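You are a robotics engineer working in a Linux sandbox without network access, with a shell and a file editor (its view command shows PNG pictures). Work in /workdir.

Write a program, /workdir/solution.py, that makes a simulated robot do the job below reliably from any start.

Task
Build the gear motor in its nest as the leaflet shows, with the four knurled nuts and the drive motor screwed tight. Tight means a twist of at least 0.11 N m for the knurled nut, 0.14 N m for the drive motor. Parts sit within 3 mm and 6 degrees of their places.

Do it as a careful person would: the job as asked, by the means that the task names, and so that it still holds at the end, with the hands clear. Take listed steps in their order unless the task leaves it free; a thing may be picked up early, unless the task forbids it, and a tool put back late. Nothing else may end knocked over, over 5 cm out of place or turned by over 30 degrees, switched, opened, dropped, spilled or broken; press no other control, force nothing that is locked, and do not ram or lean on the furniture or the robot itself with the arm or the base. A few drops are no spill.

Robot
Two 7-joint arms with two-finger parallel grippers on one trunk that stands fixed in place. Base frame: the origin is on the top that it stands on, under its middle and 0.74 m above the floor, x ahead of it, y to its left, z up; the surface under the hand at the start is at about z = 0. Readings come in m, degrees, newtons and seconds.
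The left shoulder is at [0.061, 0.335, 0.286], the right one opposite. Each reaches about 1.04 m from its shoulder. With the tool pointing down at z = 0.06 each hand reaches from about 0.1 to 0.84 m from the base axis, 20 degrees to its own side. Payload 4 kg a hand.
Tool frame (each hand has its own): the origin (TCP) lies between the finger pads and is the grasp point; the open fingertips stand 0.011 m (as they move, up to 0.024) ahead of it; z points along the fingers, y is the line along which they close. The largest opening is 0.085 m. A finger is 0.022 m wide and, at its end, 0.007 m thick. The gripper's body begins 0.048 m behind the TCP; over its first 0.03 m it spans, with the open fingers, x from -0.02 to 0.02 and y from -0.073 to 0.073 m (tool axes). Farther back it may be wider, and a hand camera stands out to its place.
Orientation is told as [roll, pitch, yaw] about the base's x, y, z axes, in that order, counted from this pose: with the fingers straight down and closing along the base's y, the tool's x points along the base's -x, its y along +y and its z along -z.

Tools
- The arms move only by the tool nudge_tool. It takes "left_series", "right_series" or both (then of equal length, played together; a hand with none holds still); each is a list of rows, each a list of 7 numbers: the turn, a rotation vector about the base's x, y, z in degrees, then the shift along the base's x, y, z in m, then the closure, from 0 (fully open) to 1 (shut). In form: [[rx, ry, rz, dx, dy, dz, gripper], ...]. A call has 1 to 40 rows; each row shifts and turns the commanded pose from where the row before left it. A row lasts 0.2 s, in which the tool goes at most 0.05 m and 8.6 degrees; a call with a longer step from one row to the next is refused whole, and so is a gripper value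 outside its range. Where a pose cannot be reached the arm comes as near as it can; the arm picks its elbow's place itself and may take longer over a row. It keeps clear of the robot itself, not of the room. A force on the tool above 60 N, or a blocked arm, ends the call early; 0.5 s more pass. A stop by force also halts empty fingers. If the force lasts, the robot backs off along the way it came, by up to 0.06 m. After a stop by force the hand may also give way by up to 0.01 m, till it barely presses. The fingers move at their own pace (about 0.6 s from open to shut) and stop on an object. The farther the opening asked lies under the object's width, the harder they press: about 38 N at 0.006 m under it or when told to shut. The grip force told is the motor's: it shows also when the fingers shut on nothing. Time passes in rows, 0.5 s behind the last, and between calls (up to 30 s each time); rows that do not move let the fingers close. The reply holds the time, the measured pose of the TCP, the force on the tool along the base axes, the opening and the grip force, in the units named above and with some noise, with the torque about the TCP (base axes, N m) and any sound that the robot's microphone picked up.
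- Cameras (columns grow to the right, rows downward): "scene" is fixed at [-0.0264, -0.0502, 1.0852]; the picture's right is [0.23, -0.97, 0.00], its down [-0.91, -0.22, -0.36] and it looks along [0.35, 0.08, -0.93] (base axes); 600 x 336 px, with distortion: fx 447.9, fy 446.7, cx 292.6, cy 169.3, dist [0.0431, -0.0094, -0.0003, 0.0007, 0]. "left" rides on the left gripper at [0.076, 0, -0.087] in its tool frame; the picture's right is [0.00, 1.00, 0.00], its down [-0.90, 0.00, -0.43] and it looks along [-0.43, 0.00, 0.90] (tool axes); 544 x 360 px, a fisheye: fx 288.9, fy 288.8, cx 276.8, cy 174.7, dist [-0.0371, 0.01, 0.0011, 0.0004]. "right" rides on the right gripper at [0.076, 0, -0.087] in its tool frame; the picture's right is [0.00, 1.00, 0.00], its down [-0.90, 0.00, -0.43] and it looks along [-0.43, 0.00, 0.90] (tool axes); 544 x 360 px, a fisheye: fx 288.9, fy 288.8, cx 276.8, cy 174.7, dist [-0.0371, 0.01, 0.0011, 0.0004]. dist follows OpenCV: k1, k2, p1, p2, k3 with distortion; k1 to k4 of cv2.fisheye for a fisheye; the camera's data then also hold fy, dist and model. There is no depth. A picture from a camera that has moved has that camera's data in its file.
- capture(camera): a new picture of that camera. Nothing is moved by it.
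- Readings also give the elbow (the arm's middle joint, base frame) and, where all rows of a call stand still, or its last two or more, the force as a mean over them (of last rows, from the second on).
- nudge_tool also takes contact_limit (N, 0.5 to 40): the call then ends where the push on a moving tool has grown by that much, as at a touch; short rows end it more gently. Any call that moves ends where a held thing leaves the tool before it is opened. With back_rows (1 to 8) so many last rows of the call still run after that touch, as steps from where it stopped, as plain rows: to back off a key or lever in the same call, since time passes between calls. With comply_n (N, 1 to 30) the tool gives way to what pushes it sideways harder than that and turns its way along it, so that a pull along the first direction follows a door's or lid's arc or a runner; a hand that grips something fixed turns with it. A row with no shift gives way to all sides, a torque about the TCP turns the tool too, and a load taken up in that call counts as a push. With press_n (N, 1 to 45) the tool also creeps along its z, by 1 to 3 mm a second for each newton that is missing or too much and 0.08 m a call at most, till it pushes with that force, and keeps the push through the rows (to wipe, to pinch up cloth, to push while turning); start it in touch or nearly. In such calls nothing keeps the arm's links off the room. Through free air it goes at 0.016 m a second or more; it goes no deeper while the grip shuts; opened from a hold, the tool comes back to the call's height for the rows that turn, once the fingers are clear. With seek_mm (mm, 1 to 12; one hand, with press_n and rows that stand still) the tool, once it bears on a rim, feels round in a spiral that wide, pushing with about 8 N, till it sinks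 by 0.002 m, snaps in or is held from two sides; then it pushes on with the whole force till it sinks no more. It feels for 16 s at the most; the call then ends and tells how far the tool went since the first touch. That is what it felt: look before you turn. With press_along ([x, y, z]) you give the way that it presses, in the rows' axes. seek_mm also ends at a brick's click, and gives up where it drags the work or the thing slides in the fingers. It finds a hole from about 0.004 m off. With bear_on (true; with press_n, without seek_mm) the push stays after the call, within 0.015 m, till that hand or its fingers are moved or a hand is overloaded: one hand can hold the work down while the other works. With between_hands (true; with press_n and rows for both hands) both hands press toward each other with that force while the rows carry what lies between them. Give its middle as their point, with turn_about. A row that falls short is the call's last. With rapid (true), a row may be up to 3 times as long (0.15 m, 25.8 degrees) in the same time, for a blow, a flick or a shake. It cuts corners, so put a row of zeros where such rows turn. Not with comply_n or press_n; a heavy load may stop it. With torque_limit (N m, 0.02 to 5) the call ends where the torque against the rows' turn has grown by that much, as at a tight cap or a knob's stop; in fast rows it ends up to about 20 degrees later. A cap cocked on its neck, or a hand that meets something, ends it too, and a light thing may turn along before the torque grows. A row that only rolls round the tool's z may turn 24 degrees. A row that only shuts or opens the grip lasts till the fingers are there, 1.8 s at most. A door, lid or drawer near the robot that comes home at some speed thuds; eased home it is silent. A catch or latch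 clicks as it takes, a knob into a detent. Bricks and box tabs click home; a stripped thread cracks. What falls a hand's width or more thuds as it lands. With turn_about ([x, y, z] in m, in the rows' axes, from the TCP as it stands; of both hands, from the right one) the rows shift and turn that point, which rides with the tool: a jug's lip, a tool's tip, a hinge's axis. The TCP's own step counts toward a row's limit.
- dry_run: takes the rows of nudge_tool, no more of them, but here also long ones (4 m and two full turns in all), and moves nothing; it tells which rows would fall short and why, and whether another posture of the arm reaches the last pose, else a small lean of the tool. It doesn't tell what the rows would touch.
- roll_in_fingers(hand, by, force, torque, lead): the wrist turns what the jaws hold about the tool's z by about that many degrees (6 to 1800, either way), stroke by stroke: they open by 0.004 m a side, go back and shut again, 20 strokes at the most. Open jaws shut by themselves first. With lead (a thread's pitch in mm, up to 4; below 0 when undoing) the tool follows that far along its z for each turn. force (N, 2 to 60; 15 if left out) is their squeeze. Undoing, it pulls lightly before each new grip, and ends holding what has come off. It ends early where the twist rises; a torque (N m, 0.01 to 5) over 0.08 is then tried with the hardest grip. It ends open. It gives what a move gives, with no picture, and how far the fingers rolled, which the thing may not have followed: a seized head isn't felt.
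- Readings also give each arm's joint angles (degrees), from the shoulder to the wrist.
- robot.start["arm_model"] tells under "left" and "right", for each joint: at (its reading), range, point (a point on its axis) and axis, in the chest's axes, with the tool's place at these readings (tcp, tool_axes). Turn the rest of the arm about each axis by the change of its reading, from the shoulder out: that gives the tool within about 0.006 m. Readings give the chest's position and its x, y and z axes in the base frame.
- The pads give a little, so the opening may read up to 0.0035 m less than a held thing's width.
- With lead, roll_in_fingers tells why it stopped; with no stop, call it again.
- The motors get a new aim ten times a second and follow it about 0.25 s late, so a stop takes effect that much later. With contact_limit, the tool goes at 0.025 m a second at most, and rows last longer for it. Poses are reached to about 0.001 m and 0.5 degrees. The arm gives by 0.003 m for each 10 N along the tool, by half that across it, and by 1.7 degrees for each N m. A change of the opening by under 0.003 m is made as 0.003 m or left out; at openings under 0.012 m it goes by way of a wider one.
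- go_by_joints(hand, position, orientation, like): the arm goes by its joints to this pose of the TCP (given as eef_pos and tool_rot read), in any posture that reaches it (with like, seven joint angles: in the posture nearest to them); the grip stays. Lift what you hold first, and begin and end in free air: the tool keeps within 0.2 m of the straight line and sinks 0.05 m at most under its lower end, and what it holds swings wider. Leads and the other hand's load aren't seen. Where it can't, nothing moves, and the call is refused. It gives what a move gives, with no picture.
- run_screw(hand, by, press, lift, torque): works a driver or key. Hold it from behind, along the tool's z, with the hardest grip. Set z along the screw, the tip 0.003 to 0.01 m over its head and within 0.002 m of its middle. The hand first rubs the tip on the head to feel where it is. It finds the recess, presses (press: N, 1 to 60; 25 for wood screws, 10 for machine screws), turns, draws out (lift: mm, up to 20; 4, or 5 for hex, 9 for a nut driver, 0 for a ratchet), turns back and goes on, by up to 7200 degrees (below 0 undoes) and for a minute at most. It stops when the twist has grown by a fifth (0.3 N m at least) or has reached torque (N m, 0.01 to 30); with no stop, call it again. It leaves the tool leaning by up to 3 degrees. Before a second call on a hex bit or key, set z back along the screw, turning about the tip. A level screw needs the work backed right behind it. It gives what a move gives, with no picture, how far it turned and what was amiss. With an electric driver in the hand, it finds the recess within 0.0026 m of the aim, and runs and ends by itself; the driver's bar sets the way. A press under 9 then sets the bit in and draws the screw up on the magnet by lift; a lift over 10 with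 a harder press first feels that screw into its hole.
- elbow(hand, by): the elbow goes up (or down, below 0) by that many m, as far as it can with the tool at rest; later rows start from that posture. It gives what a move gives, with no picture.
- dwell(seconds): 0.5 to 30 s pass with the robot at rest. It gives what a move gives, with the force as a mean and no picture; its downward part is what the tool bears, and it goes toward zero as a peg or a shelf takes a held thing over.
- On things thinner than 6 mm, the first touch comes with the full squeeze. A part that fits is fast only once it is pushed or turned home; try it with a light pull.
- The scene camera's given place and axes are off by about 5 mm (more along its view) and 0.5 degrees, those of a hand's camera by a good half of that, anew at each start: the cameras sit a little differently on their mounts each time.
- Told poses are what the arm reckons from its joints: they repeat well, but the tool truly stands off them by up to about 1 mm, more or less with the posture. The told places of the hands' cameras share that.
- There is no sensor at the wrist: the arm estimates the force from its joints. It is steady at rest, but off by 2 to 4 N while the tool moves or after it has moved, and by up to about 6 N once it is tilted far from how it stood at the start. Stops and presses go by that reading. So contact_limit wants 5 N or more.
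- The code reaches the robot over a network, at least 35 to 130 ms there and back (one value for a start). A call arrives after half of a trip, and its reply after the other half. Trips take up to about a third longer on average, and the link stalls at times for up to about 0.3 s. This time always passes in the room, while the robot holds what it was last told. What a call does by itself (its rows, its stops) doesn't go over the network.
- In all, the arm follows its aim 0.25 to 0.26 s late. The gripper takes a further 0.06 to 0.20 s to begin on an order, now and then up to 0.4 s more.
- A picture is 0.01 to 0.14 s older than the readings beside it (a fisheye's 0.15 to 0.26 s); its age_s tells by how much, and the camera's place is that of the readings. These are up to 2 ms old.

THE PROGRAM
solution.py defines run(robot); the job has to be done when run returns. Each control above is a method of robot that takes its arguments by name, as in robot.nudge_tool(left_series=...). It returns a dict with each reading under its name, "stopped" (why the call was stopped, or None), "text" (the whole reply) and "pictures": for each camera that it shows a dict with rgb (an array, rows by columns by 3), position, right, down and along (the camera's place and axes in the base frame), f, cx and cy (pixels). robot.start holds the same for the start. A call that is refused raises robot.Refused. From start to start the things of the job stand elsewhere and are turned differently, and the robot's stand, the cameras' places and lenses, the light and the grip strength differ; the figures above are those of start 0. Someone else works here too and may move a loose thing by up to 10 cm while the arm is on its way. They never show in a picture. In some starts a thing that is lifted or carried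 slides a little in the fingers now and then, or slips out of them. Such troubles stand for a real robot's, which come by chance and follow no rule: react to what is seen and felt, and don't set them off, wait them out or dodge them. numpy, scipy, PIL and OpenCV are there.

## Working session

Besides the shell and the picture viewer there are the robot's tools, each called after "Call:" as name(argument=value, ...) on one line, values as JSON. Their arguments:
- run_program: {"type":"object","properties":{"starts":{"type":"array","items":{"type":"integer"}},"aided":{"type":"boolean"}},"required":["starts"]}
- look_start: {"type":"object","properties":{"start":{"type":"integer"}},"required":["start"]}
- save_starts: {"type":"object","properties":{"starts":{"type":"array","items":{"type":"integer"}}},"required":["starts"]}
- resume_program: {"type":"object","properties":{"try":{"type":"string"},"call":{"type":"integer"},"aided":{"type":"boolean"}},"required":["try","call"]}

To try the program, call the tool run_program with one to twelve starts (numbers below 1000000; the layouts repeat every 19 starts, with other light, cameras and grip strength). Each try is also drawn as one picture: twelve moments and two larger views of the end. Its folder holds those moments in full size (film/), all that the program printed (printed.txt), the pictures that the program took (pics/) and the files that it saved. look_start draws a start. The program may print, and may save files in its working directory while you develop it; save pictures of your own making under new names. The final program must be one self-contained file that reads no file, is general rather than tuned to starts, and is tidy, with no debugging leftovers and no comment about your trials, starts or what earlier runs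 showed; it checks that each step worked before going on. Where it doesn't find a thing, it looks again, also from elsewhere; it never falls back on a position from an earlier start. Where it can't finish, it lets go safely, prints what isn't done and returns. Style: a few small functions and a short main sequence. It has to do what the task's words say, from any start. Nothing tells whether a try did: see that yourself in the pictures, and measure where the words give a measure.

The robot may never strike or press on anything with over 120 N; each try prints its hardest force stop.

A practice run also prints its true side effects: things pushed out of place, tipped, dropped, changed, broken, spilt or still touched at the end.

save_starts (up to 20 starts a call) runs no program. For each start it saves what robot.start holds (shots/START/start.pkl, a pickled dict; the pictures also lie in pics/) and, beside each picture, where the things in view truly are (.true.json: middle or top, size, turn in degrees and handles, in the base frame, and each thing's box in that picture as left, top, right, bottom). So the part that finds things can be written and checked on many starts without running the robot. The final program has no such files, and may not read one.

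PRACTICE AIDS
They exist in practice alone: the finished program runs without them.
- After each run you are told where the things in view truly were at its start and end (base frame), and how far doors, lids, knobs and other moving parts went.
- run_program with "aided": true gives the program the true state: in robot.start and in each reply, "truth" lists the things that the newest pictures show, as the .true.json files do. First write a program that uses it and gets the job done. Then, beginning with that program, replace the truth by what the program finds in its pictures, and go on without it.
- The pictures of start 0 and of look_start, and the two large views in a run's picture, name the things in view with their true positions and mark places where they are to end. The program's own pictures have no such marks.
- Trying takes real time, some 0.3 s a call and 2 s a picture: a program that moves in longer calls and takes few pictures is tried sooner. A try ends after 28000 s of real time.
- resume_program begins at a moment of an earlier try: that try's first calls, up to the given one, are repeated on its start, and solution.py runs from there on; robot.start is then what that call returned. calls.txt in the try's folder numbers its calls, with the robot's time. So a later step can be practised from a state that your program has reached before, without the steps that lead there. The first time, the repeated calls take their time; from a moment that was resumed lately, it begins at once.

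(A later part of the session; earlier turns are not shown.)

```bash
cd /workdir && sed -n 26,84p runs/028_start11/log.txt | cut -c1-200; echo ==== 15; sed -n 26,50p runs/028_start15/log.txt | cut -c1-200; echo ==== 16;  sed -n 38,164p runs/028_start16/log.txt | cut -c1-170
```

```text
  296   picked w20.7 f 33.6 [ -0.13   0.   -19.14] y-0.0
  302    held v44 q0.76 [-0.   -0.01 -0.38]
  302    TRUE held [ 0.13  0.15 -9.16] top -0.2 tilt 1
  307 INJECT tip -1.2975772308745355
  313    lower add left 4.30 [0.4 2.3 2. ] [ 0.1 -0.3]
  324    touch -5.88
  419 survey 19
  436   plan [366. 380.  18.] y-0.0 left tw6 t-0 direct room 10.0 m76 
  440    fit sight v64 q0.29 d [0.63 0.09 0.  ] y-0.0 z18.0
  443    fit sight v65 q0.27 d [-1.03 -2.56 -0.6 ] y-0.0 z17.4
  443    TROUBLE ['search', 'sight'] what lies there does not look like it
  446   plan [280. 278.  18.] y-0.0 right tw5 t-0 direct room 10.0 m76 
  454    fit sight v66 q0.31 d [1.09 0.11 0.  ] y-0.0 z18.0
  457    fit sight v67 q0.26 d [ 0.08 -0.77 -0.01] y-0.0 z18.0
  457    TROUBLE ['search', 'sight'] what lies there does not look like it
  457    strays [[191.65 -85.05]]
  486    make_out v70 q0.53 [191.65 -85.05] [198.2  -90.67  12.39] y-43.6 t75.0 cpu 1
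  486    TRUE bronze bush [192. -84.   9.] 75
  486   plan [198.2  -90.67  12.39] y-43.6 t75.0 left tw20 t-35 RESTAGE room 10.0 m110 
  504   picked w21.9 f 38.1 [  0.54   0.   -18.02] y180.0 t40.0
  517    lower set_down left 6.55 [-0.6  2.   1.5] [ 0.1 -0.6]
  529   set down [340. 200.  18.] y45.0
  529   plan [340. 200.  18.] y45.0 right tw-2 t-0 direct room 10.0 m123 
  536    fit sight v71 q1.00 d [0.19 0.03 0.  ] y0.0 z18.0
  539    fit sight v72 q0.50 d [-0.19 -0.02 -1.36] y0.0 z16.6
  539    TROUBLE ['pick', 'sight'] what lies there does not look like it
bronze bush: what lies there does not look like it; trying again
  559    touch -4.68
  652 survey 19
  652   plan [254. 236.  18.] y-0.0 right tw19 t-0 direct room 6.0 m96 
  670    fit sight v92 q1.00 d [-0.13  0.16  0.  ] y-0.0 z18.0
  673    fit sight v93 q0.98 d [-0.2  -0.28 -0.93] y-0.0 z17.1
  673   plan [253.67 234.87  18.  ] y-0.0 right tw4 t-0 direct room 10.0 m94 
  676    fit sight v94 q1.00 d [-0.37  0.11  0.  ] y-0.0 z18.0
  679    fit sight v95 q1.00 d [-0.08 -0.29 -0.96] y-0.0 z17.0
  685   picked w21.6 f 37.4 [  0.18   0.   -19.26] y0.0
  689    held v96 q0.76 [-0.01 -0.07 -1.37]
  689    TRUE held [-1.03 -0.06 -9.64] top -0.6 tilt 0
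  706    STOP ['add', 'press_in', 'call'] stopped in row 3 (right hand): it sank and bears again, or is held from two sides; the commanded pose is now the measured one
  720    touch -0.26
  739    fit seen_home v100 q0.86 d [-0.82 -0.16 -0.52] y-0.0 z53.4
  739    seen True body [-0.32 -0.28  0.  ] y-0.2 spin 0.0
in place: bronze bush
  739 == output carrier real 732
  744   plan [ 284.  -328.    43.5] y-0.0 left tw11 t-0 direct room 10.0 m25 
  753    fit sight v101 q0.96 d [ 0.41 -0.24  0.  ] y-0.0 z43.5
  756    fit sight v102 q0.91 d [-0.07 -0.21  0.27] y-0.0 z43.8
  756    pins 5.75 [6.25, 5.75]
  768   picked w38.1 f 37.9 [ -0.33   0.   -15.94] y-120.0
  773    held v103 q0.77 [-0.02 -0.04 -0.01]
  773    TRUE held [ -0.25  -0.8  -17.86] top -0.4 tilt 0
  782    lower insert left 1.50 [-0.3  1.4  5.6] [ 0.1 -0.7]
  797    touch 0.97
  816    fit seen_home v107 q0.61 d [-0.65  0.38  0.55] y0.0 z59.9
  816    pins 59.25 [63.0, 58.5, 58.0, 59.25]
  816    seen True body [-0.32 -0.28  0.  ] y-0.2 spin -0.7
in place: output carrier
Stopped: DEV END. Not done: brass planet gear, brass planet gear, brass planet gear, grey ring gear, black carrier, white planet gear, white planet gear, white planet gear, black ring gear, motor plat
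  824 end real 800 MB 271
==== 15
  305   picked w21.6 f 28.4 [  2.38   0.   -17.54] y0.0 t-15.0
  317    lower set_down left 6.05 [-2.3  0.3  0.3] [0.  0.5]
  325   set down [460. 160.  18.] y-135.0
  325   plan [460. 160.  18.] y-135.0 right tw-6 t-0 direct room 10.0 m90 
  334    fit sight v44 q1.00 d [ 0.03 -0.08  0.  ] y-0.0 z18.0
  337    fit sight v45 q0.89 d [ 0.16 -0.03  0.18] y-0.0 z18.2
  345   picked w21.6 f 24.8 [ -0.17   0.   -18.95] y0.0
  347    STOP ['add', 'insert', 'go', 'call'] stopped in row 5 (right hand): the held thing left the tool; the commanded pose is now the measured one
  347    TROUBLE ['insert', 'go'] the right hand did not get where it was sent
bronze bush: the right hand did not get where it was sent; trying again
  369    touch -4.66
  464 survey 19
  464   plan [462. 160.  18.] y-0.0 right tw-6 t-0 direct room 10.0 m88 
  479    fit sight v65 q1.00 d [-0.15 -0.41  0.  ] y-0.0 z18.0
  482    fit sight v66 q0.88 d [-0.16 -0.11  0.35] y-0.0 z18.4
  482   plan [461.69 160.48  18.  ] y-0.0 right tw-6 t-0 direct room 10.0 m88 
  485    fit sight v67 q1.00 d [-0.44 -0.21  0.  ] y-0.0 z18.0
  488    fit sight v68 q0.85 d [-0.1  -0.23  0.35] y-0.0 z18.3
  499   picked w20.7 f 24.6 [ -0.15   0.   -19.05] y0.0
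  502    held v69 q0.71 [-0.01  0.   -0.27]
  502    TRUE held [ 0.35 -0.45 -9.44] top -0.4 tilt 0
  513 INJECT aim -1.1564929588251924
  540    press 12 1.5 [ 0.35  0.01 48.45] y-90.5 [-4.1 -1.1  8. ] ['the right tool went since the first touch: [0.0004, -0.0013, -0.0034]']
  553    felt 2.1
  555    press 20 None [ 0.55  2.01 46.65] y-90.0 [-4.3 -3.6 21.1] []
==== 16
  404    touch -0.50
  424    fit seen_home v45 q0.82 d [-0.1   0.19 -0.44] y-0.0 z53.9
  424    seen True body [ 0.32 -0.34  0.  ] y0.4 spin 0.0
in place: bronze bush
  424 == output carrier real 476
  429   plan [114.  122.   43.5] y-0.0 right tw37 t-0 direct room 10.0 m24 
  438    fit sight v46 q0.92 d [-0.36 -0.51  0.  ] y-0.0 z43.5
  441    fit sight v47 q0.75 d [-0.14  0.04 -0.03] y-0.0 z43.5
  441    pins 52.75 [52.5, 53.0]
  441   plan [115.51 121.52  43.5 ] y52.8 right tw-0 t-0 direct room 10.0 m25 
  445    fit sight v48 q0.94 d [ 0.46 -0.12  0.  ] y-0.0 z43.5
  448    fit sight v49 q0.90 d [-0.2  -0.01  0.36] y-0.0 z43.9
  448    pins 52.25 [52.5, 52.25]
  454   picked w38.0 f 20.1 [  0.05   0.   -16.84] y150.0
  458    held v50 q0.80 [ 0.07  0.03 -0.18]
  458    TRUE held [ -0.53   0.31 -17.46] top 0.0 tilt 0
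  468    lower insert left 1.80 [0.4 0.1 4.8] [-0.2 -0.2]
  480    felt 4.7
  482    touch 4.72
  495   picked w37.2 f 19.8 [ -0.05   0.   -11.92] y150.0
  506    lower set_down left 7.38 [0.3 1.8 2.5] [ 0.1 -0.5]
  508   set down [200.  -60.   43.5] y30.0
  508   plan [200.  -60.   43.5] y30.0 right tw-3 t-0 direct room 10.0 m76 
  513    fit sight v51 q0.21 d [ 0.69 -0.28  0.  ] y-0.0 z43.5
  516    fit sight v52 q0.16 d [ 0.33  0.56 -1.52] y-0.0 z42.0
  516    TROUBLE ['pick', 'sight'] what lies there does not look like it
output carrier: what lies there does not look like it; trying again
  538    touch -5.25
  618 survey 16
  635   plan [ 12.  554.   43.5] y-0.0 left tw-55 t-15 RESTAGE room 10.0 m36 
  641    TROUBLE ['search', 'sight'] it is not where it was seen
  641   plan [ 38.  506.   43.5] y-0.0 left tw-5 t-15 RESTAGE room 10.0 m29 
  646    TROUBLE ['search', 'sight'] it is not where it was seen
  646    strays [[ 190.67  -71.2 ]
 [ -19.39 -391.87]
 [ -85.48    1.66]
 [ -17.5   357.81]]
  674    make_out v73 q0.46 [190.67 -71.2 ] [183.3  -84.22  19.66] y-119.8 t68.5 cpu 2
  674    TRUE output carrier [193. -72.  13.] 68
  674   plan [183.3  -84.22  19.66] y-119.8 t68.5 left tw-37 t-20 RESTAGE room 10.0 m29 
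  694   picked w37.2 f 19.0 [  0.09   0.   -17.12] y-180.0 t48.5
  715    lower set_down left 7.19 [ 1.2 -0.8  0.5] [-0.7  0. ]
  725   set down [300.  520.   43.5] y105.0
  725   plan [300.  520.   43.5] y105.0 left tw7 t-0 direct room 10.0 m74 
  730    fit sight v74 q0.88 d [-0.61  0.07  0.  ] y-0.0 z43.5
  733    fit sight v75 q0.88 d [-0.05 -0.38  0.82] y-0.0 z44.3
  733    pins 57.75 [57.5, 57.75]
  733   plan [299.48 519.45  43.5 ] y57.7 left tw-11 t-0 direct room 10.0 m77 
  736    fit sight v76 q0.92 d [-0.37 -0.25  0.  ] y-0.0 z43.5
  740    fit sight v77 q0.85 d [ 0.15 -0.55  1.04] y-0.0 z44.5
  740    pins 56.75 [55.5, 57.0]
  752   picked w38.0 f 19.6 [ -0.31   0.   -16.32] y-150.0
  760    held v78 q0.83 [0.03 0.11 0.39]
  760    TRUE held [ -0.44  -0.47 -16.88] top -0.4 tilt 1
  766    lower insert left 42.30 [-1.8  0.6  2.1] [ 0.  -0.1]
  775    lower insert left 42.00 [-0.4 -1.7 -0.4] [0.  0.1]
  780    lower insert left 41.90 [-0.2 -0.2 -0.1] [0.1 0.1]
  788    lower insert left 4.80 [ 0.3 -0.2  0.1] [-0.1 -0.3]
  801    felt 4.4
  802    touch 4.38
  814   picked w38.0 f 19.5 [  0.17   0.   -11.74] y-150.0
  828    lower set_down left 7.36 [-0.4 -1.   0.5] [0.5 0. ]
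  830   set down [340.  120.   43.5] y-0.0
  830   plan [340.  120.   43.5] y-0.0 left tw-23 t-0 direct room 10.0 m120 
  835    fit sight v79 q0.35 d [0.63 0.07 0.  ] y-0.0 z43.5
  838    fit sight v80 q0.26 d [ 0.29 -0.08 -0.08] y-0.0 z43.4
  838    TROUBLE ['pick', 'sight'] what lies there does not look like it
output carrier: what lies there does not look like it; trying again
  857    touch -5.26
  935 survey 16
  951   plan [ 14.  550.   43.5] y-0.0 left tw-55 t-15 RESTAGE room 10.0 m32 
  956    TROUBLE ['search', 'sight'] it is not where it was seen
  956   plan [ 36.  506.   43.5] y-0.0 left tw-5 t-15 RESTAGE room 10.0 m29 
  962    TROUBLE ['search', 'sight'] it is not where it was seen
  962    strays [[ -20.05 -392.68]
 [ -85.52    1.13]
 [ 357.87  114.54]
 [ -16.97  358.47]]
  962    TROUBLE ['search', 'examine'] no hand reaches it
  962    TROUBLE ['search', 'examine'] no hand reaches it
  990    make_out v101 q0.59 [357.87 114.54] [369.14 110.01  19.66] y-20.0 t68.5 cpu 2
  990    TRUE output carrier [355. 115.  13.] 68
  990   plan [369.14 110.01  19.66] y-20.0 t68.5 right tw105 t-0 RESTAGE room 10.0 m175 
 1003   picked w37.2 f 17.8 [  2.46  -0.   -17.47] y-0.0 t68.5
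 1016    lower set_down left 7.26 [0.  0.6 2.5] [-0.7 -0.1]
 1047    make_out v104 q0.37 [200. -60.] [199.2  -61.32  19.66] y-88.4 t68.5 cpu 2
 1047    TRUE output carrier [201. -47.  13.] 68
 1047   set down [199.2  -61.32  19.66] y-88.4 t68.5
 1047   plan [199.2  -61.32  19.66] y-88.4 t68.5 left tw-12 t-35 RESTAGE room 10.0 m70 
 1065   picked w36.7 f 17.6 [  1.17  -0.   -16.76] y-180.0 t33.5
 1075    lower set_down left 6.88 [-1.3 -0.1 -1.1] [ 0.2 -0.8]
 1084   set down [200.  -60.   43.5] y-120.0
 1084   plan [200.  -60.   43.5] y-120.0 right tw-3 t-0 direct room 10.0 m76 
 1092    fit sight v105 q0.92 d [ 0.19 -0.51  0.  ] y-0.0 z43.5
 1095    fit sight v106 q0.83 d [-0.02 -0.51  0.42] y-0.0 z43.9
 1095    pins 16.75 [18.0, 16.25]
 1095   plan [202.03 -62.64  43.5 ] y-103.3 right tw75 t-0 direct room 10.0 m74 
 1100    fit sight v107 q0.98 d [ 0.5  -0.12  0.  ] y-0.0 z43.5
 1103    fit sight v108 q0.75 d [ 0.06 -0.03  0.08] y-0.0 z43.6
 1103    pins 16.75 [16.5, 17.0]
 1109   picked w38.0 f 20.9 [  0.11   0.   -15.94] y-60.0
 1113    held v109 q0.80 [0.1  0.03 0.15]
 1113    TRUE held [  0.17  -0.44 -17.76] top -0.3 tilt 1
 1121    lower insert left 42.20 [-0.2  1.3  3.2] [-0.2  0.3]
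 1127    lower insert left 41.90 [-0.1  1.4  1.5] [-0.4  0.3]
 1133    lower insert left 42.20 [1.4 1.7 2.7] [ 0.2 -0.1]
 1147    lower insert left 41.80 [ 1.3 -0.2  2.4] [-0.3 -0.2]
 1154    lower insert left 42.00 [0.9 1.4 3.7] [ 0.3 -0.3]
 1158    lower insert left 41.80 [0.2 1.1 2.7] [-0.1  0.6]
 1162    lower insert left 41.70 [0.8 3.6 2.1] [-0.5  0. ]
 1169    lower insert left 41.90 [0.  1.8 3.2] [-0.4 -0.1]
 1176    lower insert left 42.00 [0.9 4.6 3.8] [0.1 0. ]
 1183    lower insert left 41.70 [0.5 3.  4.2] [-0.4  0.1]
 1188    lower insert left 41.60 [-1.   0.   3.5] [-0.1  0.1]
 1194    lower insert left 42.00 [0.8 0.7 3.8] [-0.3 -0.2]
 1198    lower insert left 41.50 [2.6 1.9 4.6] [-0.4  0.1]
 1207    lower insert left 41.80 [-0.2 -1.6  3.1] [ 0.3 -0.4]
 1216    lower insert left 41.60 [ 2.2 -0.8  1. ] [-0.1  0.1]
 1230    lower insert left 35.20 [-0.4  2.2  2.9] [0.4 0.1]
 1246    lower insert left 1.50 [1.  7.  1.9] [-0.6  0.3]
 1262    touch 1.50
 1282    fit seen_home v113 q0.63 d [-0.29  0.18  0.66] y0.0 z59.8
 1282    pins 60.75 [60.5, 66.0, 65.25, 60.5]
 1282    seen True body [ 0.32 -0.34  0.  ] y0.4 spin 0.7
in place: output carrier
Stopped: DEV END. Not done: brass planet gear, brass planet gear, brass planet gear, grey ring gear, black carrier, white planet gear, white planet gear, white planet gea
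 1291 end real 1224 MB 263
```

```bash
cd /workdir && cat p1.py
```

```text
"""Builds the gear motor in its nest, step by step as the leaflet shows.

Lengths are in mm, angles in degrees, poses are 4x4 matrices. A hand's pose has z pointing away from
the fingers, y along the line on which they close and its camera toward -x. A part's pose lies in the
middle of its top face.
"""
from collections import namedtuple
from contextlib import suppress
from dataclasses import dataclass
from functools import cached_property, lru_cache
from itertools import islice

import cv2
import numpy as np
from numpy.linalg import inv, norm
from scipy.ndimage import gaussian_filter1d
from scipy.spatial.distance import cdist
from scipy.spatial.transform import Rotation


class Trouble(Exception):
    """A step did not work and can be tried again."""


class Failure(Exception):
    """The job cannot go on."""


# ---------------------------------------------------------------- geometry

def wrap(angle, period=360.0):
    return (angle + period / 2) % period - period / 2


def heading(angle):
    return np.array([np.cos(np.radians(angle)), np.sin(np.radians(angle))])


def direction(vector):
    return np.degrees(np.arctan2(vector[1], vector[0]))


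def pose(position=(0, 0, 0), yaw=0.0, tilt=0.0, roll=0.0):
    T = np.eye(4)
    T[:3, :3] = Rotation.from_euler('xyz', [roll, tilt, yaw], degrees=True).as_matrix()
    T[:3, 3] = position
    return T


def raised(T, height):
    return pose((0, 0, height)) @ T


def yaw_of(T):
    return direction((T[1, 1], -T[0, 1]))


def tilt_of(T):
    return direction((T[2, 2], -T[2, 0]))


def upright(T):
    return T[2, 2] > 0.99


def apply(T, points):
    return np.asarray(points) @ T[:3, :3].T + T[:3, 3]


def difference(goal, now):
    """The turn and the shift that lead from one pose to another, as in a row."""
    turn = Rotation.from_matrix(goal[:3, :3] @ now[:3, :3].T).as_rotvec(degrees=True)
    return np.r_[turn, goal[:3, 3] - now[:3, 3]]


# ---------------------------------------------------------------- the parts
# An outline has a row for each edge point: place, outward normal, tangent, and 1 if it is lighter
# outside, -1 if it is darker, 0 if either may be.

def circle(radius, z=0.0, at=(0, 0), n=32, lighter=0):
    normals = heading(np.arange(n) * 360 / n).T
    return np.array([[*(at + radius * a), z, *a, 0, -a[1], a[0], 0, lighter] for a in normals])


def square(half, z=0.0, n=10, lighter=0):
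    side = np.array([[half, u * half, z, 1, 0, 0, 0, 1, 0, lighter] for u in np.linspace(-0.8, 0.8, n)])
    return np.vstack([moved(side, pose(yaw=a)) for a in (0, 90, 180, 270)])


def moved(outline, T):
    return np.c_[apply(T, outline[:, :3]), outline[:, 3:6] @ T[:3, :3].T, outline[:, 6:9] @ T[:3, :3].T, outline[:, 9]]


class Solid(namedtuple('Solid', 'radius top bottom at square', defaults=((0, 0), False))):
    """An upright cylinder or square block."""

    def rims(self):
        return np.vstack([square(self.radius, z) if self.square else circle(self.radius, z, self.at, int(2.6 * self.radius))
                          for z in (self.top, self.bottom)])

    def flanks(self, eye):
        side = heading(direction(eye) + 90)
        return [[*(self.at + self.radius * normal), z, *normal, 0, 0, 0, 1, 0] for normal in (side, -side)
                for z in np.arange(self.bottom + 1, self.top, 2) if not self.square]

    def contains(self, points):
        across = norm(points[..., :2] - self.at, np.inf if self.square else 2, axis=-1)
        return (across < self.radius - 0.2) & (points[..., 2] < self.top - 0.2) & (points[..., 2] > self.bottom + 0.2)


@dataclass(frozen=True, eq=False)
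class Part:
    name: str
    kind: str
    colour: str
    outline: np.ndarray  # of its top face
    solids: list         # the widest first
    hole: float          # radius of the hole in its middle
    rests: tuple = (0,)  # the tilts at which it can lie on the bench
    bite: float = 0      # how far the fingertips reach below its top face
    seat: float = 0      # top face above the nest's floor when it is home
    entry: float = 0     # height above home at which it first meets the other parts
    guided: float = 0    # height above home below which it is in, and may be let go
    proud: float = 0     # height above home to which the fingers bring it
    racked: float = 0    # foot above the bench while it waits in the rack
    tall: float = 0      # studs or pins above its top face
    pitch: float = 0
    torque: float = 0

    @property
    def square(self):
        return self.solids[0].square

    @property
    def width(self):
        return 2 * self.solids[0].radius

    @property
    def radius(self):
        return self.width / 2 * (2 ** 0.5 if self.square else 1)

    @property
    def length(self):
        return -min(solid.bottom for solid in self.solids)

    @property
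    def waist(self):
        """The point at which it is taken when it lies."""
        return np.array([0, 0, max(self.solids[0].bottom / 2, -14)])

    @cached_property
    def rims(self):
        return np.vstack([solid.rims() for solid in self.solids])

    def resting(self, place, yaw=0, tilt=0):
        """Its pose on the bench, with the waist over this place."""
        T = pose((0, 0, 0), yaw, tilt)
        lowest = min(apply(T, self.rims[:, :3])[:, 2].min(), self.tall * T[2, 2])
        return pose((*(place - apply(T, self.waist)[:2]), -lowest)) @ T

    def contour(self, eye):
        """The edges that are seen from this point, given in the part's frame."""
        outline = np.vstack([self.rims, *[row for solid in self.solids for row in solid.flanks(eye)]])
        rays = outline[:, None, :3] + np.arange(1, 60, 1.5)[:, None] * eye / norm(eye)
        return outline[~np.any([solid.contains(rays).any(1) for solid in self.solids], 0)]


def turned(*steps):
    """The solids of a round part, from the radius and length of each step."""
    levels = -np.cumsum([0, *[length for _, length in steps]])
    return [Solid(radius, top, bottom) for (radius, _), top, bottom in zip(steps, levels, levels[1:])]


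def block(width, length):
    return [Solid(width / 2, 0, -length, square=True)]


STUDS = np.array([(22, 22), (-22, -22), (22, -22), (-22, 22)])
PINS = 13 * heading(np.array([60, 180, 300])).T
STUD_TOP = 71
PEDESTAL = (50, 62, 8)  # half length, half width and height of the plate that the nest stands on
RACK = (60, -215)       # its middle, from the nest

BOLT_HOLES = np.vstack([circle(2.3, at=stud, n=12, lighter=1) for stud in STUDS])
RING = np.vstack([square(28), circle(21.7), BOLT_HOLES])
PLANET = np.vstack([circle(8), circle(2, n=16, lighter=1)])
NEST_HOLE = circle(7.8, n=64, lighter=1)

NEST = Part('nest', 'nest', 'white', np.vstack([square(39.1, 3.6, 6, -1), square(28.5, 3.6, 6), NEST_HOLE]),
            block(78, 32), hole=7.8)
FLANGE = Part('output flange', 'flange', 'steel', np.vstack([square(28), circle(8, lighter=1)]),
              block(56, 16) + [Solid(2, 55, 0, stud) for stud in STUDS],
              hole=8, rests=(0, 90, 180), bite=9, seat=16, entry=5, guided=2, tall=55)
BUSH = Part('bronze bush', 'bush', 'gold', np.vstack([circle(11), circle(4.2, n=20, lighter=1)]), turned((11, 6), (8, 12)),
            hole=4.2, rests=(0, 75, 90, 180), bite=5, seat=22, entry=13)
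OUTPUT_CARRIER = Part('output carrier', 'carrier', 'steel', circle(18.2, n=48), turned((19, 4.5), (4, 39)),
                      hole=0, rests=(0, 68.5, 141.5, 180), bite=6, seat=27, entry=39, guided=30, tall=9.5)
BRASS_PLANET = Part('brass planet gear', 'planet', 'gold', PLANET, turned((8, 10)),
                    hole=2, rests=(0, 90), bite=4.5, seat=37.3, entry=10, guided=8.3, proud=6.5)
GREY_RING = Part('grey ring gear', 'frame', 'steel', RING, block(56, 23),
                 hole=21.7, rests=(0, 90), bite=16, seat=39, entry=55, guided=40)
BLACK_CARRIER = Part('black carrier', 'carrier', 'black', circle(19, n=48), turned((19, 4), (5.5, 10)),
                     hole=0, rests=(0, 36, 141.5, 180), bite=3.2, seat=43.2, entry=11, guided=2.5, racked=36.6, tall=9.5)
WHITE_PLANET = Part('white planet gear', 'planet', 'white', PLANET, turned((8, 10)),
                    hole=2, rests=(0, 90), bite=4.5, seat=53.4, entry=10, guided=8.3, proud=6.5)
BLACK_RING = Part('black ring gear', 'frame', 'black', RING, block(56, 16),
                  hole=21.7, rests=(0, 90), bite=12, seat=55, entry=32, guided=12)
PLATE = Part('motor plate', 'frame', 'blue', np.vstack([square(28), circle(8.4, 1.7, lighter=1), BOLT_HOLES]), block(56, 9),
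             hole=8.4, bite=7, seat=64, entry=16, guided=3.5)
NUT = Part('knurled nut', 'screw', 'red', np.vstack([circle(7.3), circle(2, n=16, lighter=1)]), turned((7.5, 14)),
           hole=2, rests=(0, 90), bite=9.5, seat=78, entry=7, guided=5.6, proud=4.3, pitch=0.7, torque=0.18)
MOTOR = Part('drive motor', 'screw', 'black', circle(14, n=48), turned((14, 38), (8, 7), (5, 14)),
             hole=0, rests=(90,), bite=20, seat=104, entry=21, guided=5.5, proud=3.5, racked=24, tall=2,
             pitch=1.0, torque=0.25)

MIDDLE = (0, 0)
LEAFLET = [(FLANGE, MIDDLE), (BUSH, MIDDLE), (OUTPUT_CARRIER, MIDDLE),
           *[(BRASS_PLANET, pin) for pin in PINS], (GREY_RING, MIDDLE), (BLACK_CARRIER, MIDDLE),
           *[(WHITE_PLANET, pin) for pin in PINS], (BLACK_RING, MIDDLE), (PLATE, MIDDLE),
           *[(NUT, stud) for stud in STUDS], (MOTOR, MIDDLE)]


# ---------------------------------------------------------------- pictures

CAMERA_MOUNT = pose((-76, 0, 87), tilt=-25.5) @ pose(yaw=90, roll=180)


@lru_cache
def unhidden(shape):
    """The pixels of a hand camera that the open gripper and the lens's rim leave free."""
    rows, columns = np.indices(shape)
    x, y = columns - shape[1] / 2 - 5, rows - shape[0] / 2 + 5
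    free = (np.hypot(x, y) < 285) & ((y < 37) | ((abs(x) < 85) & (y < 160)))
    return cv2.erode(free.astype(np.float32), np.ones((7, 7)), borderValue=0)


class View:
    """A picture from a hand's camera."""

    def __init__(self, picture, arm):
        self.arm, self.hand = arm, arm.pose
        self.focal = np.array([picture['f'], picture['fy']])
        self.centre = np.array([picture['cx'], picture['cy']])
        self.distortion = [*picture['dist'][::-1], 1]
        self.rgb = cv2.GaussianBlur(picture['rgb'].astype(np.float32), (0, 0), 0.7)

    @property
    def camera(self):
        return self.hand @ self.arm.mount

    @cached_property
    def colours(self):
        """Masks of the parts' colours, 0 to 255; the green mat tells the cast and the strength of the light."""
        log = np.log(self.rgb + 8)
        u, v = log[..., 1] - log[..., 0], log[..., 1] - log[..., 2]
        green = (u > 0.3) & (u < 0.85) & (v > 0.1) & (v < 0.55)
        if green.sum() < 500:
            raise Trouble('the bench is not in view')
        u, v = u - np.median(u[green]) + 0.56, v - np.median(v[green]) + 0.31
        light = self.rgb.max(2) / np.median(self.rgb[green, 1])
        red = (u < -0.3) & (v < 0.25 - 0.3 * u)
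        gold = (v - 0.55 * u > 0.25) & (v > 0.2) & (u < 0.25) & ~red
        grey = (u < 0.28) & ~red & ~gold
        gold &= self.rgb[..., 0] > 0.6 * cv2.dilate(self.rgb[..., 0] * gold, np.ones((13, 13)))
        masks = dict(mat=(u > 0.28) & (v > 0.05) & (v < 0.6), red=red, gold=gold, blue=(v < -0.2) & (u > 0.3),
                     white=grey & (light > 0.75), steel=grey * np.clip(0.3 + light, 0, 1),
                     black=grey * np.clip(2.4 - 2 * light, 0, 1))
        return {name: (255 * mask).astype(np.uint8) for name, mask in masks.items()}

    def project(self, points):
        q = apply(inv(self.camera), points)
        r = np.maximum(np.hypot(q[..., 0], q[..., 1]), 1e-9)
        angle = np.arctan2(r, q[..., 2])
        bent = angle * np.polyval(self.distortion, np.minimum(angle, 1.3) ** 2)
        return q[..., :2] * (bent / r)[..., None] * self.focal + self.centre

    def sample(self, pixels, image=None):
        method = cv2.INTER_CUBIC if image is None else cv2.INTER_LINEAR
        return cv2.remap(self.rgb if image is None else image, pixels.astype(np.float32), None, method)

    def edges(self, outline, reach):
        """For each point of the outline the strongest edge within reach: its pixel, normal and weight."""
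        points, normals = outline[:, :3], outline[:, 3:6]
        pixels = self.project(points)
        along = self.project(points + 0.1 * outline[:, 6:9]) - pixels
        along /= norm(along, axis=1, keepdims=True) + 1e-12
        across = along[:, ::-1] * [1, -1]
        across *= np.sign(((self.project(points + 0.1 * normals) - pixels) * across).sum(1))[:, None]
        steps = np.arange(-reach - 1, reach + 1.01, 0.25)
        line = pixels[:, None] + steps[:, None] * across[:, None]
        profile = sum(self.sample(line + k * along[:, None]) for k in (-0.7, 0, 0.7)) / 3
        change = profile[:, 4:] - profile[:, :-4]
        slope = norm(change, axis=2) * (change.sum(2) * outline[:, 9:] >= 0)
        k, i = np.arange(len(pixels)), slope[:, 2:-2].argmax(1) + 2
        before, peak, after = slope[k, i - 2], slope[k, i], slope[k, i + 2]
        finer = np.clip(0.25 * (before - after) / np.minimum(before - 2 * peak + after, -1e-6), -0.5, 0.5)
        weight = (peak >= np.maximum(before, after)) * np.clip((peak - 3) / 10, 0, 1)
        return pixels + (steps[i + 2] + finer)[:, None] * across, across, weight


def solve(views, outlines, place, spread, reaches):
    """Find the unknowns x at whose pose place(x) each view's outline lies on edges; also the share that does."""
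    x = np.zeros(len(spread))
    for reach in reaches:
        found = [view.edges(moved(outline, place(x * spread)), reach) for view, outline in zip(views, outlines)]
        strength = np.concatenate([edge[2] for edge in found])

        def misfit(x):
            T = place(x * spread)
            return np.concatenate([((view.project(apply(T, outline[:, :3])) - pixels) * normals).sum(1)
                                   for view, outline, (pixels, normals, _) in zip(views, outlines, found)])
        for _ in range(4):
            r = misfit(x)
            J = np.stack([(misfit(x + d) - r) / 1e-3 for d in 1e-3 * np.eye(len(x))], 1)
            w = strength / (1 + (r / (0.3 * reach)) ** 2)
            x -= np.linalg.solve(J.T @ (w[:, None] * J) + np.eye(len(x)), J.T @ (w * r) + x)
    return x * spread, np.mean((strength > 0.1) & (abs(misfit(x)) < 0.8))


def fit(views, outlines, guess, spread):
    """The pose near a guess that suits the views; spread says how far x, y, z, yaw and tilt may be off."""
    def place(x):
        return pose(guess[:3, 3] + x[:3], yaw_of(guess) + x[3], tilt_of(guess) + x[4])
    x, quality = solve(views, outlines, place, spread, (4, 2.5, 1.5, 1.5))
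    return place(x), quality


def sharpest(views, outlines, T, shifts, blur=0.6):
    """T, shifted so that the pictures have most contrast across the outlines; and that contrast."""
    score = 0
    for view, outline in zip(views, outlines):
        outline = moved(outline, T)
        inner, outer = (view.sample(view.project(outline[:, :3] + s * outline[:, 3:6] + shifts[:, None])) for s in (-blur, blur))
        contrast = norm(outer - inner, axis=-1) * ((outer - inner).sum(-1) * outline[:, 9] >= 0)
        score += np.sqrt(np.minimum(contrast, 50)).mean(1)
    return pose(shifts[score.argmax()]) @ T, score.max()


def sideways(reach, step):
    steps = np.arange(-reach // step, reach // step + 1) * step
    return np.array([(x, y, 0) for x in steps for y in steps if np.hypot(x, y) <= reach])


def upward(low, high):
    return np.outer(np.arange(low, high, 0.25), (0, 0, 1))


def make_out(views, part, place):
    """How the part lies on the bench near this place, if it may have fallen over; and how well that fits."""
    def contours(T):
        return [part.contour(apply(inv(T), view.camera[:3, 3])) for view in views]
    results = []
    for tilt in part.rests:
        poses = [part.resting(place, yaw, tilt) for yaw in range(0, 360 if tilt % 180 else 90 if part.square else 1, 12)]
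        guesses = [sharpest(views, contours(T), T, sideways(18, 2), 1.5) for T in poses]
        for T, _ in sorted(guesses, key=lambda guess: -guess[1])[:3]:
            free = tilt % 180 > 0
            for _ in range(2):
                T, quality = fit(views, contours(T), T, (3, 3, 0, 6 * (free or part.square), 0.1 * free))
            results.append((T, quality))
    return max(results, key=lambda result: result[1])


def pin_yaw(views, T):
    """The direction of a carrier's pins: where all three show an upright edge on either side."""
    ring = 13 * heading(np.arange(0, 360, 0.25)).T
    points = np.array([[(*p, z) for z in np.arange(1.5, 9.1, 0.75)] for p in ring]) + T[:3, 3]
    score = 0
    for view in views:
        side = np.cross(points - view.camera[:3, 3], [0, 0, 1])
        side /= norm(side, axis=-1, keepdims=True)
        a, b, c, d = (view.sample(view.project(points + s * side)) for s in (-2.15, -1.35, 1.35, 2.15))
        score += np.sqrt(norm(a - b, axis=-1) * norm(c - d, axis=-1)).mean(1).reshape(3, -1).sum(0)
    return gaussian_filter1d(score, 6, mode='wrap').argmax() / 4


# ---------------------------------------------------------------- the bench, as a map

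CELL = 2
COLUMNS = np.array([(60, 330), (60, -330), (0, 0)])  # where the two arms and the mast stand on the bench
GRID = np.dstack(np.meshgrid(np.arange(-140, 1060, CELL), np.arange(-680, 680, CELL), indexing='ij'))
OFF_ROBOT = np.min([norm(GRID - column, axis=-1) for column in COLUMNS], 0)
LEVELS = (2, 5, 8, 11, 15, 19, 24, 30, 37, 45, 54, 64, 76, 90, 110, 135, 165, 200, 240, 280)


def cells(points):
    index = np.round((np.asarray(points)[..., :2] - GRID[0, 0]) / CELL).astype(int)
    return tuple(np.moveaxis(np.clip(index, 0, np.array(GRID.shape[:2]) - 1), -1, 0))


def distances(place):
    return norm(GRID - place, axis=-1)


def covered(points, margin):
    """The cells under the convex hull of these points."""
    hull = cv2.convexHull(np.transpose(cells(points)[::-1]).astype(np.int32))
    return grown(cv2.fillConvexPoly(np.zeros(GRID.shape[:2], np.uint8), hull, 1), margin) > 0


def footprint(part, T, margin):
    return covered(apply(T, part.rims[:, :3]), margin)


def grown(image, radius):
    size = 2 * int(radius / CELL) + 1
    return cv2.dilate(image.astype(np.float32), cv2.getStructuringElement(cv2.MORPH_ELLIPSE, (size, size)))


def depth_inside(mask):
    return CELL * cv2.distanceTransform(np.pad(mask, 1).astype(np.uint8), cv2.DIST_L2, 5)[1:-1, 1:-1]


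def band(image, inner, outer):
    """The mean over a ring round each cell."""
    n = int(outer / CELL) + 1
    r = CELL * np.hypot(*np.mgrid[-n:n + 1, -n:n + 1])
    kernel = np.clip(np.minimum(r - inner, outer - r) / CELL + 0.5, 0, 1)
    return cv2.filter2D(image, -1, kernel / kernel.sum())


def from_above(views, z, *colours):
    """Maps of these colours at height z, from 0 to 1; steep views count most."""
    def strip(places):
        points = np.dstack([places, np.full(places.shape[:2], z)])
        total, weights = 0, 1e-4
        for view in views:
            pixels, ray = view.project(points), view.camera[:3, 3] - points
            weight = view.sample(pixels, unhidden(view.rgb.shape[:2])) * (ray[..., 2] / norm(ray, axis=-1)) ** 8
            total = total + weight * np.array([view.sample(pixels, view.colours[c]) for c in colours])
            weights = weights + weight
        return (total / weights / 255).astype(np.float32)
    return np.concatenate([strip(places) for places in np.array_split(GRID, 15)], axis=1)


def likeness(views, part, z):
    """For each cell, how much it looks like the middle of the part's top face at height z; and its colour."""
    colour, mat = from_above(views, z, part.colour, 'mat')
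    score = band(colour, part.hole + 1 if part.hole > 2 else -2, part.width / 2 - 1.5)
    score -= band(colour, part.radius + 2.5, part.radius + 6.5)
    if part.hole > 2:
        score -= band(colour, -2, 0.7 * part.hole) * (1 if part.hole > 20 else 0.3)
    return score * np.minimum(1, 0.3 + 2 * band(mat, part.radius + 6, part.radius + 36)), colour


def best_place(part, z, score, colour):
    """The rough pose of the part at the best cell; a square's yaw comes from its corners."""
    T = pose((*GRID[np.unravel_index(score.argmax(), score.shape)], z))
    if not part.square:
        return T
    corners = abs(distances(T[:2, 3]) / (part.width / 2) - 1.2) < 0.2
    angles = np.radians(direction((GRID[corners] - T[:2, 3]).T))
    return T @ pose(yaw=np.angle((colour[corners] * np.exp(4j * angles)).sum(), deg=True) / 4 - 45)


class Bench:
    """What a round of pictures tells: where the mat is, how high things stand on it, where parts may be."""

    def __init__(self, views):
        self.views = views
        self.mat = from_above(views, 0, 'mat')[0] > 0.5
        _, labels, stats, _ = cv2.connectedComponentsWithStats(cv2.erode(self.mat.astype(np.uint8), None))
        hull = cv2.convexHull(cv2.findNonZero((labels == 1 + stats[1:, 4].argmax()).astype(np.uint8)))
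        self.inland = depth_inside(cv2.fillConvexPoly(np.zeros(self.mat.shape, np.uint8), hull, 1))
        self.likeness = {}
        self.fixed = np.zeros(self.mat.shape, np.float32)  # heights of the nest, built up, and of its plate
        self.rack = np.zeros(self.mat.shape, bool)

    @cached_property
    def searched(self):
        return (self.inland > 45) & (self.heights < 120)

    @cached_property
    def heights(self):
        """Space is free where some picture shows the mat through it."""
        heights = np.zeros(self.mat.shape, np.float32)
        for z, above in zip(LEVELS, LEVELS[1:]):
            supported = grown(heights >= z, 16) > 0 if z > LEVELS[0] else True
            possible = supported & (self.inland > min(10 + 0.7 * z, 100)) & (OFF_ROBOT > (150 if z > 50 else 0))
            points = np.c_[GRID[possible], np.full(possible.sum(), z)]
            seen = np.zeros(len(points))
            for view in self.views:
                rows, columns = view.rgb.shape[:2]
                u, v = np.clip(np.round(view.project(points)), 0, [columns - 1, rows - 1]).astype(int).T
                shown = unhidden((rows, columns))[v, u]
                filled = shown * view.colours['mat'][v, u] == 0
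                points, seen = points[filled], (seen + shown)[filled]
            heights[cells(points[seen >= 2])] = above
        return heights

    def reserve(self, nest):
        """Put the nest into the map as it is known to be."""
        x, y = np.moveaxis((GRID - nest[:2, 3]) @ nest[:2, :2], -1, 0)
        out = np.maximum(abs(x), abs(y))
        plate = (abs(x) < PEDESTAL[0]) & (abs(y) < PEDESTAL[1])
        self.fixed[:] = np.select([out < 30, out < 40, plate], [NEST.length + STUD_TOP, NEST.length + 4, PEDESTAL[2]])
        self.rack = (abs(x - RACK[0]) < 16) & (abs(y - RACK[1]) < 110)
        self.heights[plate] = 0
        self.searched &= out > 40

    def find(self, part, count=1):
        """The likeliest poses of the part, standing upright on the bench or in the rack."""
        top = part.racked + part.length
        if part not in self.likeness:
            self.likeness[part] = likeness(self.views, part, top)
        score, colour = self.likeness[part]
        score, found = score * self.searched * (~self.rack | (part.racked > 0)), []
        while len(found) < count and score.max() > 0.25:
            T = best_place(part, top, score, colour)
            found.append(raised(T, self.fixed[cells(T[:3, 3])]))
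            score[footprint(part, T, 4)] = 0
        return found

    def stock(self, parts):
        """Where these parts stand."""
        return [(part, T) for part in set(parts) for T in self.find(part, parts.count(part))]

    def strays(self, part, others, bare):
        """The places of things that may be the part lying down; first those where the mat was bare before."""
        colour, mat = from_above(self.views, 10, part.colour, 'mat')
        things = (mat < 0.3) & (self.inland > 45) & (OFF_ROBOT > 75) & (grown(self.fixed + self.rack, 4) == 0)
        for other, T in self.stock([other for other in others if other is not part]):
            things &= ~footprint(other, T, 6)
        places = []
        for mask in (things & (depth_inside(bare) > 8), things):
            count, labels = cv2.connectedComponents(grown(mask, 4).astype(np.uint8))
            patches = [mask & (labels == i) for i in range(1, count)]
            for patch in sorted(patches, key=lambda patch: -colour[patch].sum()):
                size, place = patch.sum() * (CELL / part.width) ** 2, GRID[patch].mean(0)
                alike = 0.1 < size < 3 and 0 < self.heights[patch].max() < 100 and colour[patch].mean() > 0.2
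                if alike and all(norm(place - other) > 15 for other in places):
                    places.append(place)
        return places

    def take(self, part, T):
        self.heights[footprint(part, T, 4 if upright(T) else 10)] = 0
        self.searched &= ~footprint(part, T, 0)

    def put(self, part, T):
        top = max(apply(T, part.rims[:, :3])[:, 2].max(), T[2, 3] + part.tall * T[2, 2])
        np.maximum(self.heights, top * footprint(part, T, 0), out=self.heights)

    def edge_room(self, balls):
        """How far these balls stay inside the mat's edges, beyond which there may be a wall."""
        return (self.inland[cells(balls)] - balls[:, 3]).min()

    def lift(self, points):
        """How far these points have to rise to pass over everything."""
        return (grown(np.maximum(self.heights, self.fixed), 10)[cells(points)] + 10 - points[..., 2]).max()

    def room(self, part, T):
        """A function that tells how much room, up to 10 mm, some points have among the part's neighbours."""
        heights = np.maximum(np.where(footprint(part, T, 3 if upright(T) else 10), 0, self.heights), self.fixed)
        maps = np.array([grown(heights, radius) for radius in (0, 2, 4, 6, 8)])

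        def measure(points):
            gaps = (points[:, 2] - maps[(slice(None), *cells(points))]).min(1)
            return 2 * (gaps > 0.5).sum() + 0.2 * min(gaps[0], 0)
        return measure

    def free_places(self, near):
        """Places with bare mat all round, the nearest first."""
        room = depth_inside(self.mat & (self.heights + self.fixed + self.rack == 0))[::10, ::10].ravel()
        places = GRID[::10, ::10].reshape(-1, 2)
        cost = norm(places - near, axis=1) - 8 * np.minimum(room, 85)
        return [places[i] for i in cost.argsort() if room[i] > 50]
```

```bash
cd /workdir && cat t_tr.py; cat devtail.py; python t_tr.py 028_start16 "[45,50,51,78,79,109,110,113]"
```

```text
from vl import *
r=Run(sys.argv[1]); N=r.L['maps'][-1]['nests'][0]
for i in eval(sys.argv[2]):
    e=r.meta[i]; print(i,e['tag'],e['step'],'t%.0f'%e['t'],e['side'])
    for t in e['truth'] or []:
        c=apply(inv(N),np.array(t['centre'])*1000)
        if norm(c[:2])<40: print('    ',t['name'][:14].ljust(14),c,'z',np.array(t['foot_top_z'])*1000-N[2,3],'yaw',t.get('yaw'),'tilt',t['tilt'])


# ======== development logging
import pickle, resource, time, traceback
np.set_printoptions(suppress=True, precision=2, linewidth=220)
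LOG = dict(views=[], fits=[], maps=[], truth=[])
CTX = dict(job=None, stack=[], t0=time.time())
def _t(): return '%5.0f' % CTX['job'].arms[0].readings['t']
_out = open('log.txt', 'w'); _print = print
def print(*a): _print(*a, file=_out, flush=True); CTX['last'] = a
def say(*a): _print(_t(), *a, file=_out, flush=True)
def show(T): return f'{T[:3,3]} y{yaw_of(T):.1f}' + (f' t{tilt_of(T):.1f}' if abs(tilt_of(T)) > 0.6 else '')
def hook(cls, name, after=None, before=None):
    f = getattr(cls, name)
    def g(self, *a, **k):
        CTX['stack'].append(name)
        try:
            if before: before(self, *a, **k)
            r = f(self, *a, **k)
            if after: after(self, r, *a, **k)
            return r
        except Trouble as e:
            if not getattr(e, 'told', 0): say('   TROUBLE', CTX['stack'][1:], str(e)[:200]); e.told = 1
            raise
        finally: CTX['stack'].pop()
    setattr(cls, name, g)
def _look(arm, v):
    v.i = len(LOG['views']); j = CTX['job']
    LOG['views'].append(dict(hand=v.hand, mount=arm.mount, side=arm.side, t=arm.readings['t'], tag=[s for s in CTX['stack'] if s not in ('look', 'look_from')][-1], step=CTX.get('step'),
        cam=dict(f=v.focal[0], fy=v.focal[1], cx=v.centre[0], cy=v.centre[1], dist=v.distortion[::-1][1:]), held=j.grip and j.grip.held, truth=arm.readings.get('truth')))
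hook(Arm, 'look', _look)
def _true(job, r):
    g = job.grip; c = (g.arm.pose @ g.held)[:3, 3]
    for t in g.arm.readings.get('truth') or []:
        if t['name'] == g.part.name and norm(np.array(t['centre'][:2]) * 1000 - c[:2]) < 25:
            say('   TRUE held', (inv(g.arm.pose) @ [*(np.array(t['centre']) * 1000), 1])[:3] - g.held[:3, 3], 'top %.1f' % (t['foot_top_z'][1] * 1000 - c[2] - g.part.tall), 'tilt', t['tilt'])
hook(Job, 'sits_true', _true)
_fit = fit
def fit(views, outlines, guess, spread):
    T, q = _fit(views, outlines, guess, spread)
    tag = CTX['stack'][-1]
    if tag == 'examine': return T, q
    LOG['fits'].append(dict(tag=tag, views=[v.i for v in views], outline=outlines[0], guess=guess, T=T, q=q, step=CTX.get('step')))
    if tag == 'sits_true': say(f'   held v{views[-1].i} q{q:.2f}', (inv(views[0].hand) @ T)[:3, 3] - CTX['job'].grip.held[:3, 3])
    else: say(f'   fit {tag} v{views[-1].i} q{q:.2f} d', show(inv(guess) @ T), 'z%.1f' % T[2, 3])
    return T, q
_make_out = make_out
def make_out(views, part, place):
    t = time.process_time(); T, q = _make_out(views, part, place)
    LOG['fits'].append(dict(tag='make_out', views=[v.i for v in views], outline=part.contour(apply(inv(T), views[1].camera[:3, 3])), guess=place, T=T, q=q, step=CTX.get('step')))
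    say(f'   make_out v{views[-1].i} q{q:.2f}', place, show(T), 'cpu %.0f' % (time.process_time() - t))
    for t in views[0].arm.readings.get('truth') or []:
        if norm(np.array(t['centre'][:2]) * 1000 - place) < 40: say('   TRUE', t['name'], np.array(t['centre']) * 1000, t['tilt'])
    return T, q
_pin_yaw = pin_yaw
def pin_yaw(views, T):
    a = _pin_yaw(views, T); say('   pins', a, [float(_pin_yaw([v], T)) for v in views]); return a
def _init(job, r, robot): CTX['job'] = job
hook(Job, '__init__', _init)
def _add(job, part, place):
    if len(LEAFLET) - len(job.steps) >= STOP_AFTER: raise Failure('DEV END')
    CTX['step'] = part.name; say('==', part.name, 'real %.0f' % (time.time() - CTX['t0']))
hook(Job, 'add', None, _add)
hook(Job, 'map', lambda job, r, views: LOG['maps'].append(dict(views=[v.i for v in views], heights=job.bench.heights.astype(np.uint16), mounts=[a.mount for a in job.arms], nests=[a.nest for a in job.arms])))
hook(Job, 'survey', lambda job, r: say('survey', len(job.bench.views)))
hook(Job, 'calibrate', lambda job, r, arm, nest: say('calib', arm.side, show(arm.nest), (arm.mount - CAMERA_MOUNT)[:3, 3]))
_solve = solve
def solve(views, outlines, place, spread, reaches):
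    x, q = _solve(views, outlines, place, spread, reaches)
    if len(spread) == 9: say('   solve', x, 'q%.2f' % q)
    return x, q
def _plan(job, r, part, T, place, blocked=()):
    g, h = r; say('  plan', show(T), g.arm.side, 'tw%.0f t%.0f' % (g.arm.twist(h), tilt_of(h)), 'direct' if g.direct else 'RESTAGE', 'room', job.bench.room(part, T)(apply(h, hand_points(g.width + 8))), 'm%.0f' % job.margin(g.arm, h), 'BLOCKED %d' % len(blocked) if blocked else '')
hook(Job, 'plan', _plan)
hook(Arm, 'reaches', lambda arm, r, goals: r or say('   dry run short', show(goals[-1])))
hook(Job, 'grasp', lambda job, r, *a: say('  picked w%.1f' % job.grip.arm.width, 'f', job.grip.arm.readings[job.grip.arm.side + '_finger_force'], show(job.grip.held)) if r else say('  GRASP BLOCKED'))
def _lower(arm, r, z, force=6, step=2.5):
    if CTX['stack'][-2] == 'touch' and step == 2 and r > 6.5: say('   felt %.1f' % (r - 5))
    if CTX['stack'][-2] in ('insert', 'set_down') and step < 5 or r > 1.5 and CTX['stack'][-2] != 'touch': say('   lower', CTX['stack'][-2], 'left %.2f' % r, np.array(arm.readings[arm.side + '_ft_force']), arm.pose[:2, 3] - CTX['xy'])
hook(Arm, 'lower', _lower, lambda arm, *a, **k: CTX.update(xy=arm.pose[:2, 3]))
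hook(Job, 'set_down', lambda job, r: say('  set down', show(r)))
hook(Job, 'touch', lambda job, r, *a: say('   touch %.2f' % r))
hook(Job, 'seen_home', lambda job, r, *a: say('   seen', r, 'body', show(job.body), 'spin %.1f' % job.spin))
hook(Job, 'insert', lambda job, r, *a: r or say('   INSERT FAILED'))
hook(Bench, 'strays', lambda b, r, *a: say('   strays', np.array(r)))
def _call(arm, r, control, **k):
    if control == 'roll_in_fingers': say('   roll', r['fingers rolled'], r['stopped'], show(inv(arm.nest) @ arm.pose), 'w%.1f' % arm.width, 'real %.0f' % (time.time() - CTX['t0']))
    elif r.get('stopped') and 'contact_limit' not in k: say('   STOP', CTX['stack'], r['stopped'][:160])
    elif 'press_n' in k: say('   press', k['press_n'], k.get('seek_mm'), show(inv(arm.nest) @ arm.pose), np.array(r[arm.side + '_ft_force']), [l[:200] for l in r['text'].split('\n') if 'first touch' in l])
    if 'out of reach' in r['text']: say('   SHORT', CTX['stack'][-4:], [l[:200] for l in r['text'].split('\n') if 'out of reach' in l])
    for l in r['text'].split('\n'):
        if any(w in l for w in ('heard', 'sound', 'microphone')): say('   SOUND', l[:120])
hook(Arm, 'call', _call)
for _n in ('sight', 'examine', 'search', 'pick', 'leave', 'screw', 'press_in', 'take_again', 'go_to_rest', 'finish', 'prepare'): hook(Job, _n)
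for _n in ('go', 'settle'): hook(Arm, _n)
_run = run
def run(robot):
    try: _run(robot)
    except Exception: _print(traceback.format_exc(), file=_out, flush=True); raise
    finally:
        pickle.dump(LOG, open('log.pkl', 'wb')); say('end real %.0f' % (time.time() - CTX['t0']), 'MB', resource.getrusage(resource.RUSAGE_SELF).ru_maxrss // 1024); _print(*[str(x)[:90] for x in CTX.get('last', ())])
45 seen_home bronze bush t424 left
     output flange  [ 0.88 -0.71 35.62] z [-0.38 70.62] yaw -1.0 tilt 0
     bronze bush    [ 0.88 -0.71 12.62] z [ 3.62 21.62] yaw 36.0 tilt 0
50 sits_true output carrier t458 right
     output flange  [ 0.88 -0.71 35.62] z [-0.38 70.62] yaw -1.0 tilt 0
     bronze bush    [ 0.88 -0.71 12.62] z [ 3.62 21.62] yaw 36.0 tilt 0
     output carrier [  1.88  -0.7  108.62] z [ 81.62 135.62] yaw -89.0 tilt 0
51 sight output carrier t513 right
     output flange  [ 0.87  0.29 37.62] z [-0.38 75.62] yaw 0.0 tilt 5
     bronze bush    [ 0.87  2.29 15.62] z [ 5.62 26.62] yaw 30.0 tilt 7
78 sits_true output carrier t760 left
     output flange  [ 0.87  0.29 37.62] z [-0.38 75.62] yaw 0.0 tilt 5
     bronze bush    [ 0.87  2.29 15.62] z [ 5.62 26.62] yaw 30.0 tilt 7
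     output carrier [  0.88  -0.71 109.62] z [ 82.62 135.62] yaw 30.0 tilt 1
79 sight output carrier t835 left
     output flange  [-0.13  1.29 37.62] z [-0.38 75.62] yaw 0.0 tilt 6
     bronze bush    [-0.14  3.29 15.62] z [ 5.62 26.62] yaw 30.0 tilt 7
109 sits_true output carrier t1113 right
     output flange  [-0.13  1.29 37.62] z [-0.38 75.62] yaw 0.0 tilt 6
     bronze bush    [-0.14  3.29 15.62] z [ 5.62 26.62] yaw 30.0 tilt 7
     output carrier [  1.88  -1.7  108.62] z [ 82.62 135.62] yaw 30.0 tilt 1
110 seen_home output carrier t1268 right
     output flange  [ 0.88 -1.71 35.62] z [-0.38 70.62] yaw 0.0 tilt 0
     bronze bush    [ 0.88 -1.71 12.62] z [ 3.62 22.62] yaw 30.0 tilt 2
     output carrier [ 1.88 -0.7  10.62] z [-16.38  37.62] yaw 31.0 tilt 2
113 seen_home output carrier t1282 right
     output flange  [ 0.88 -1.71 35.62] z [-0.38 70.62] yaw 0.0 tilt 0
     bronze bush    [ 0.88 -1.71 12.62] z [ 3.62 22.62] yaw 30.0 tilt 2
     output carrier [ 1.88 -0.7  10.62] z [-16.38  37.62] yaw 31.0 tilt 2
```

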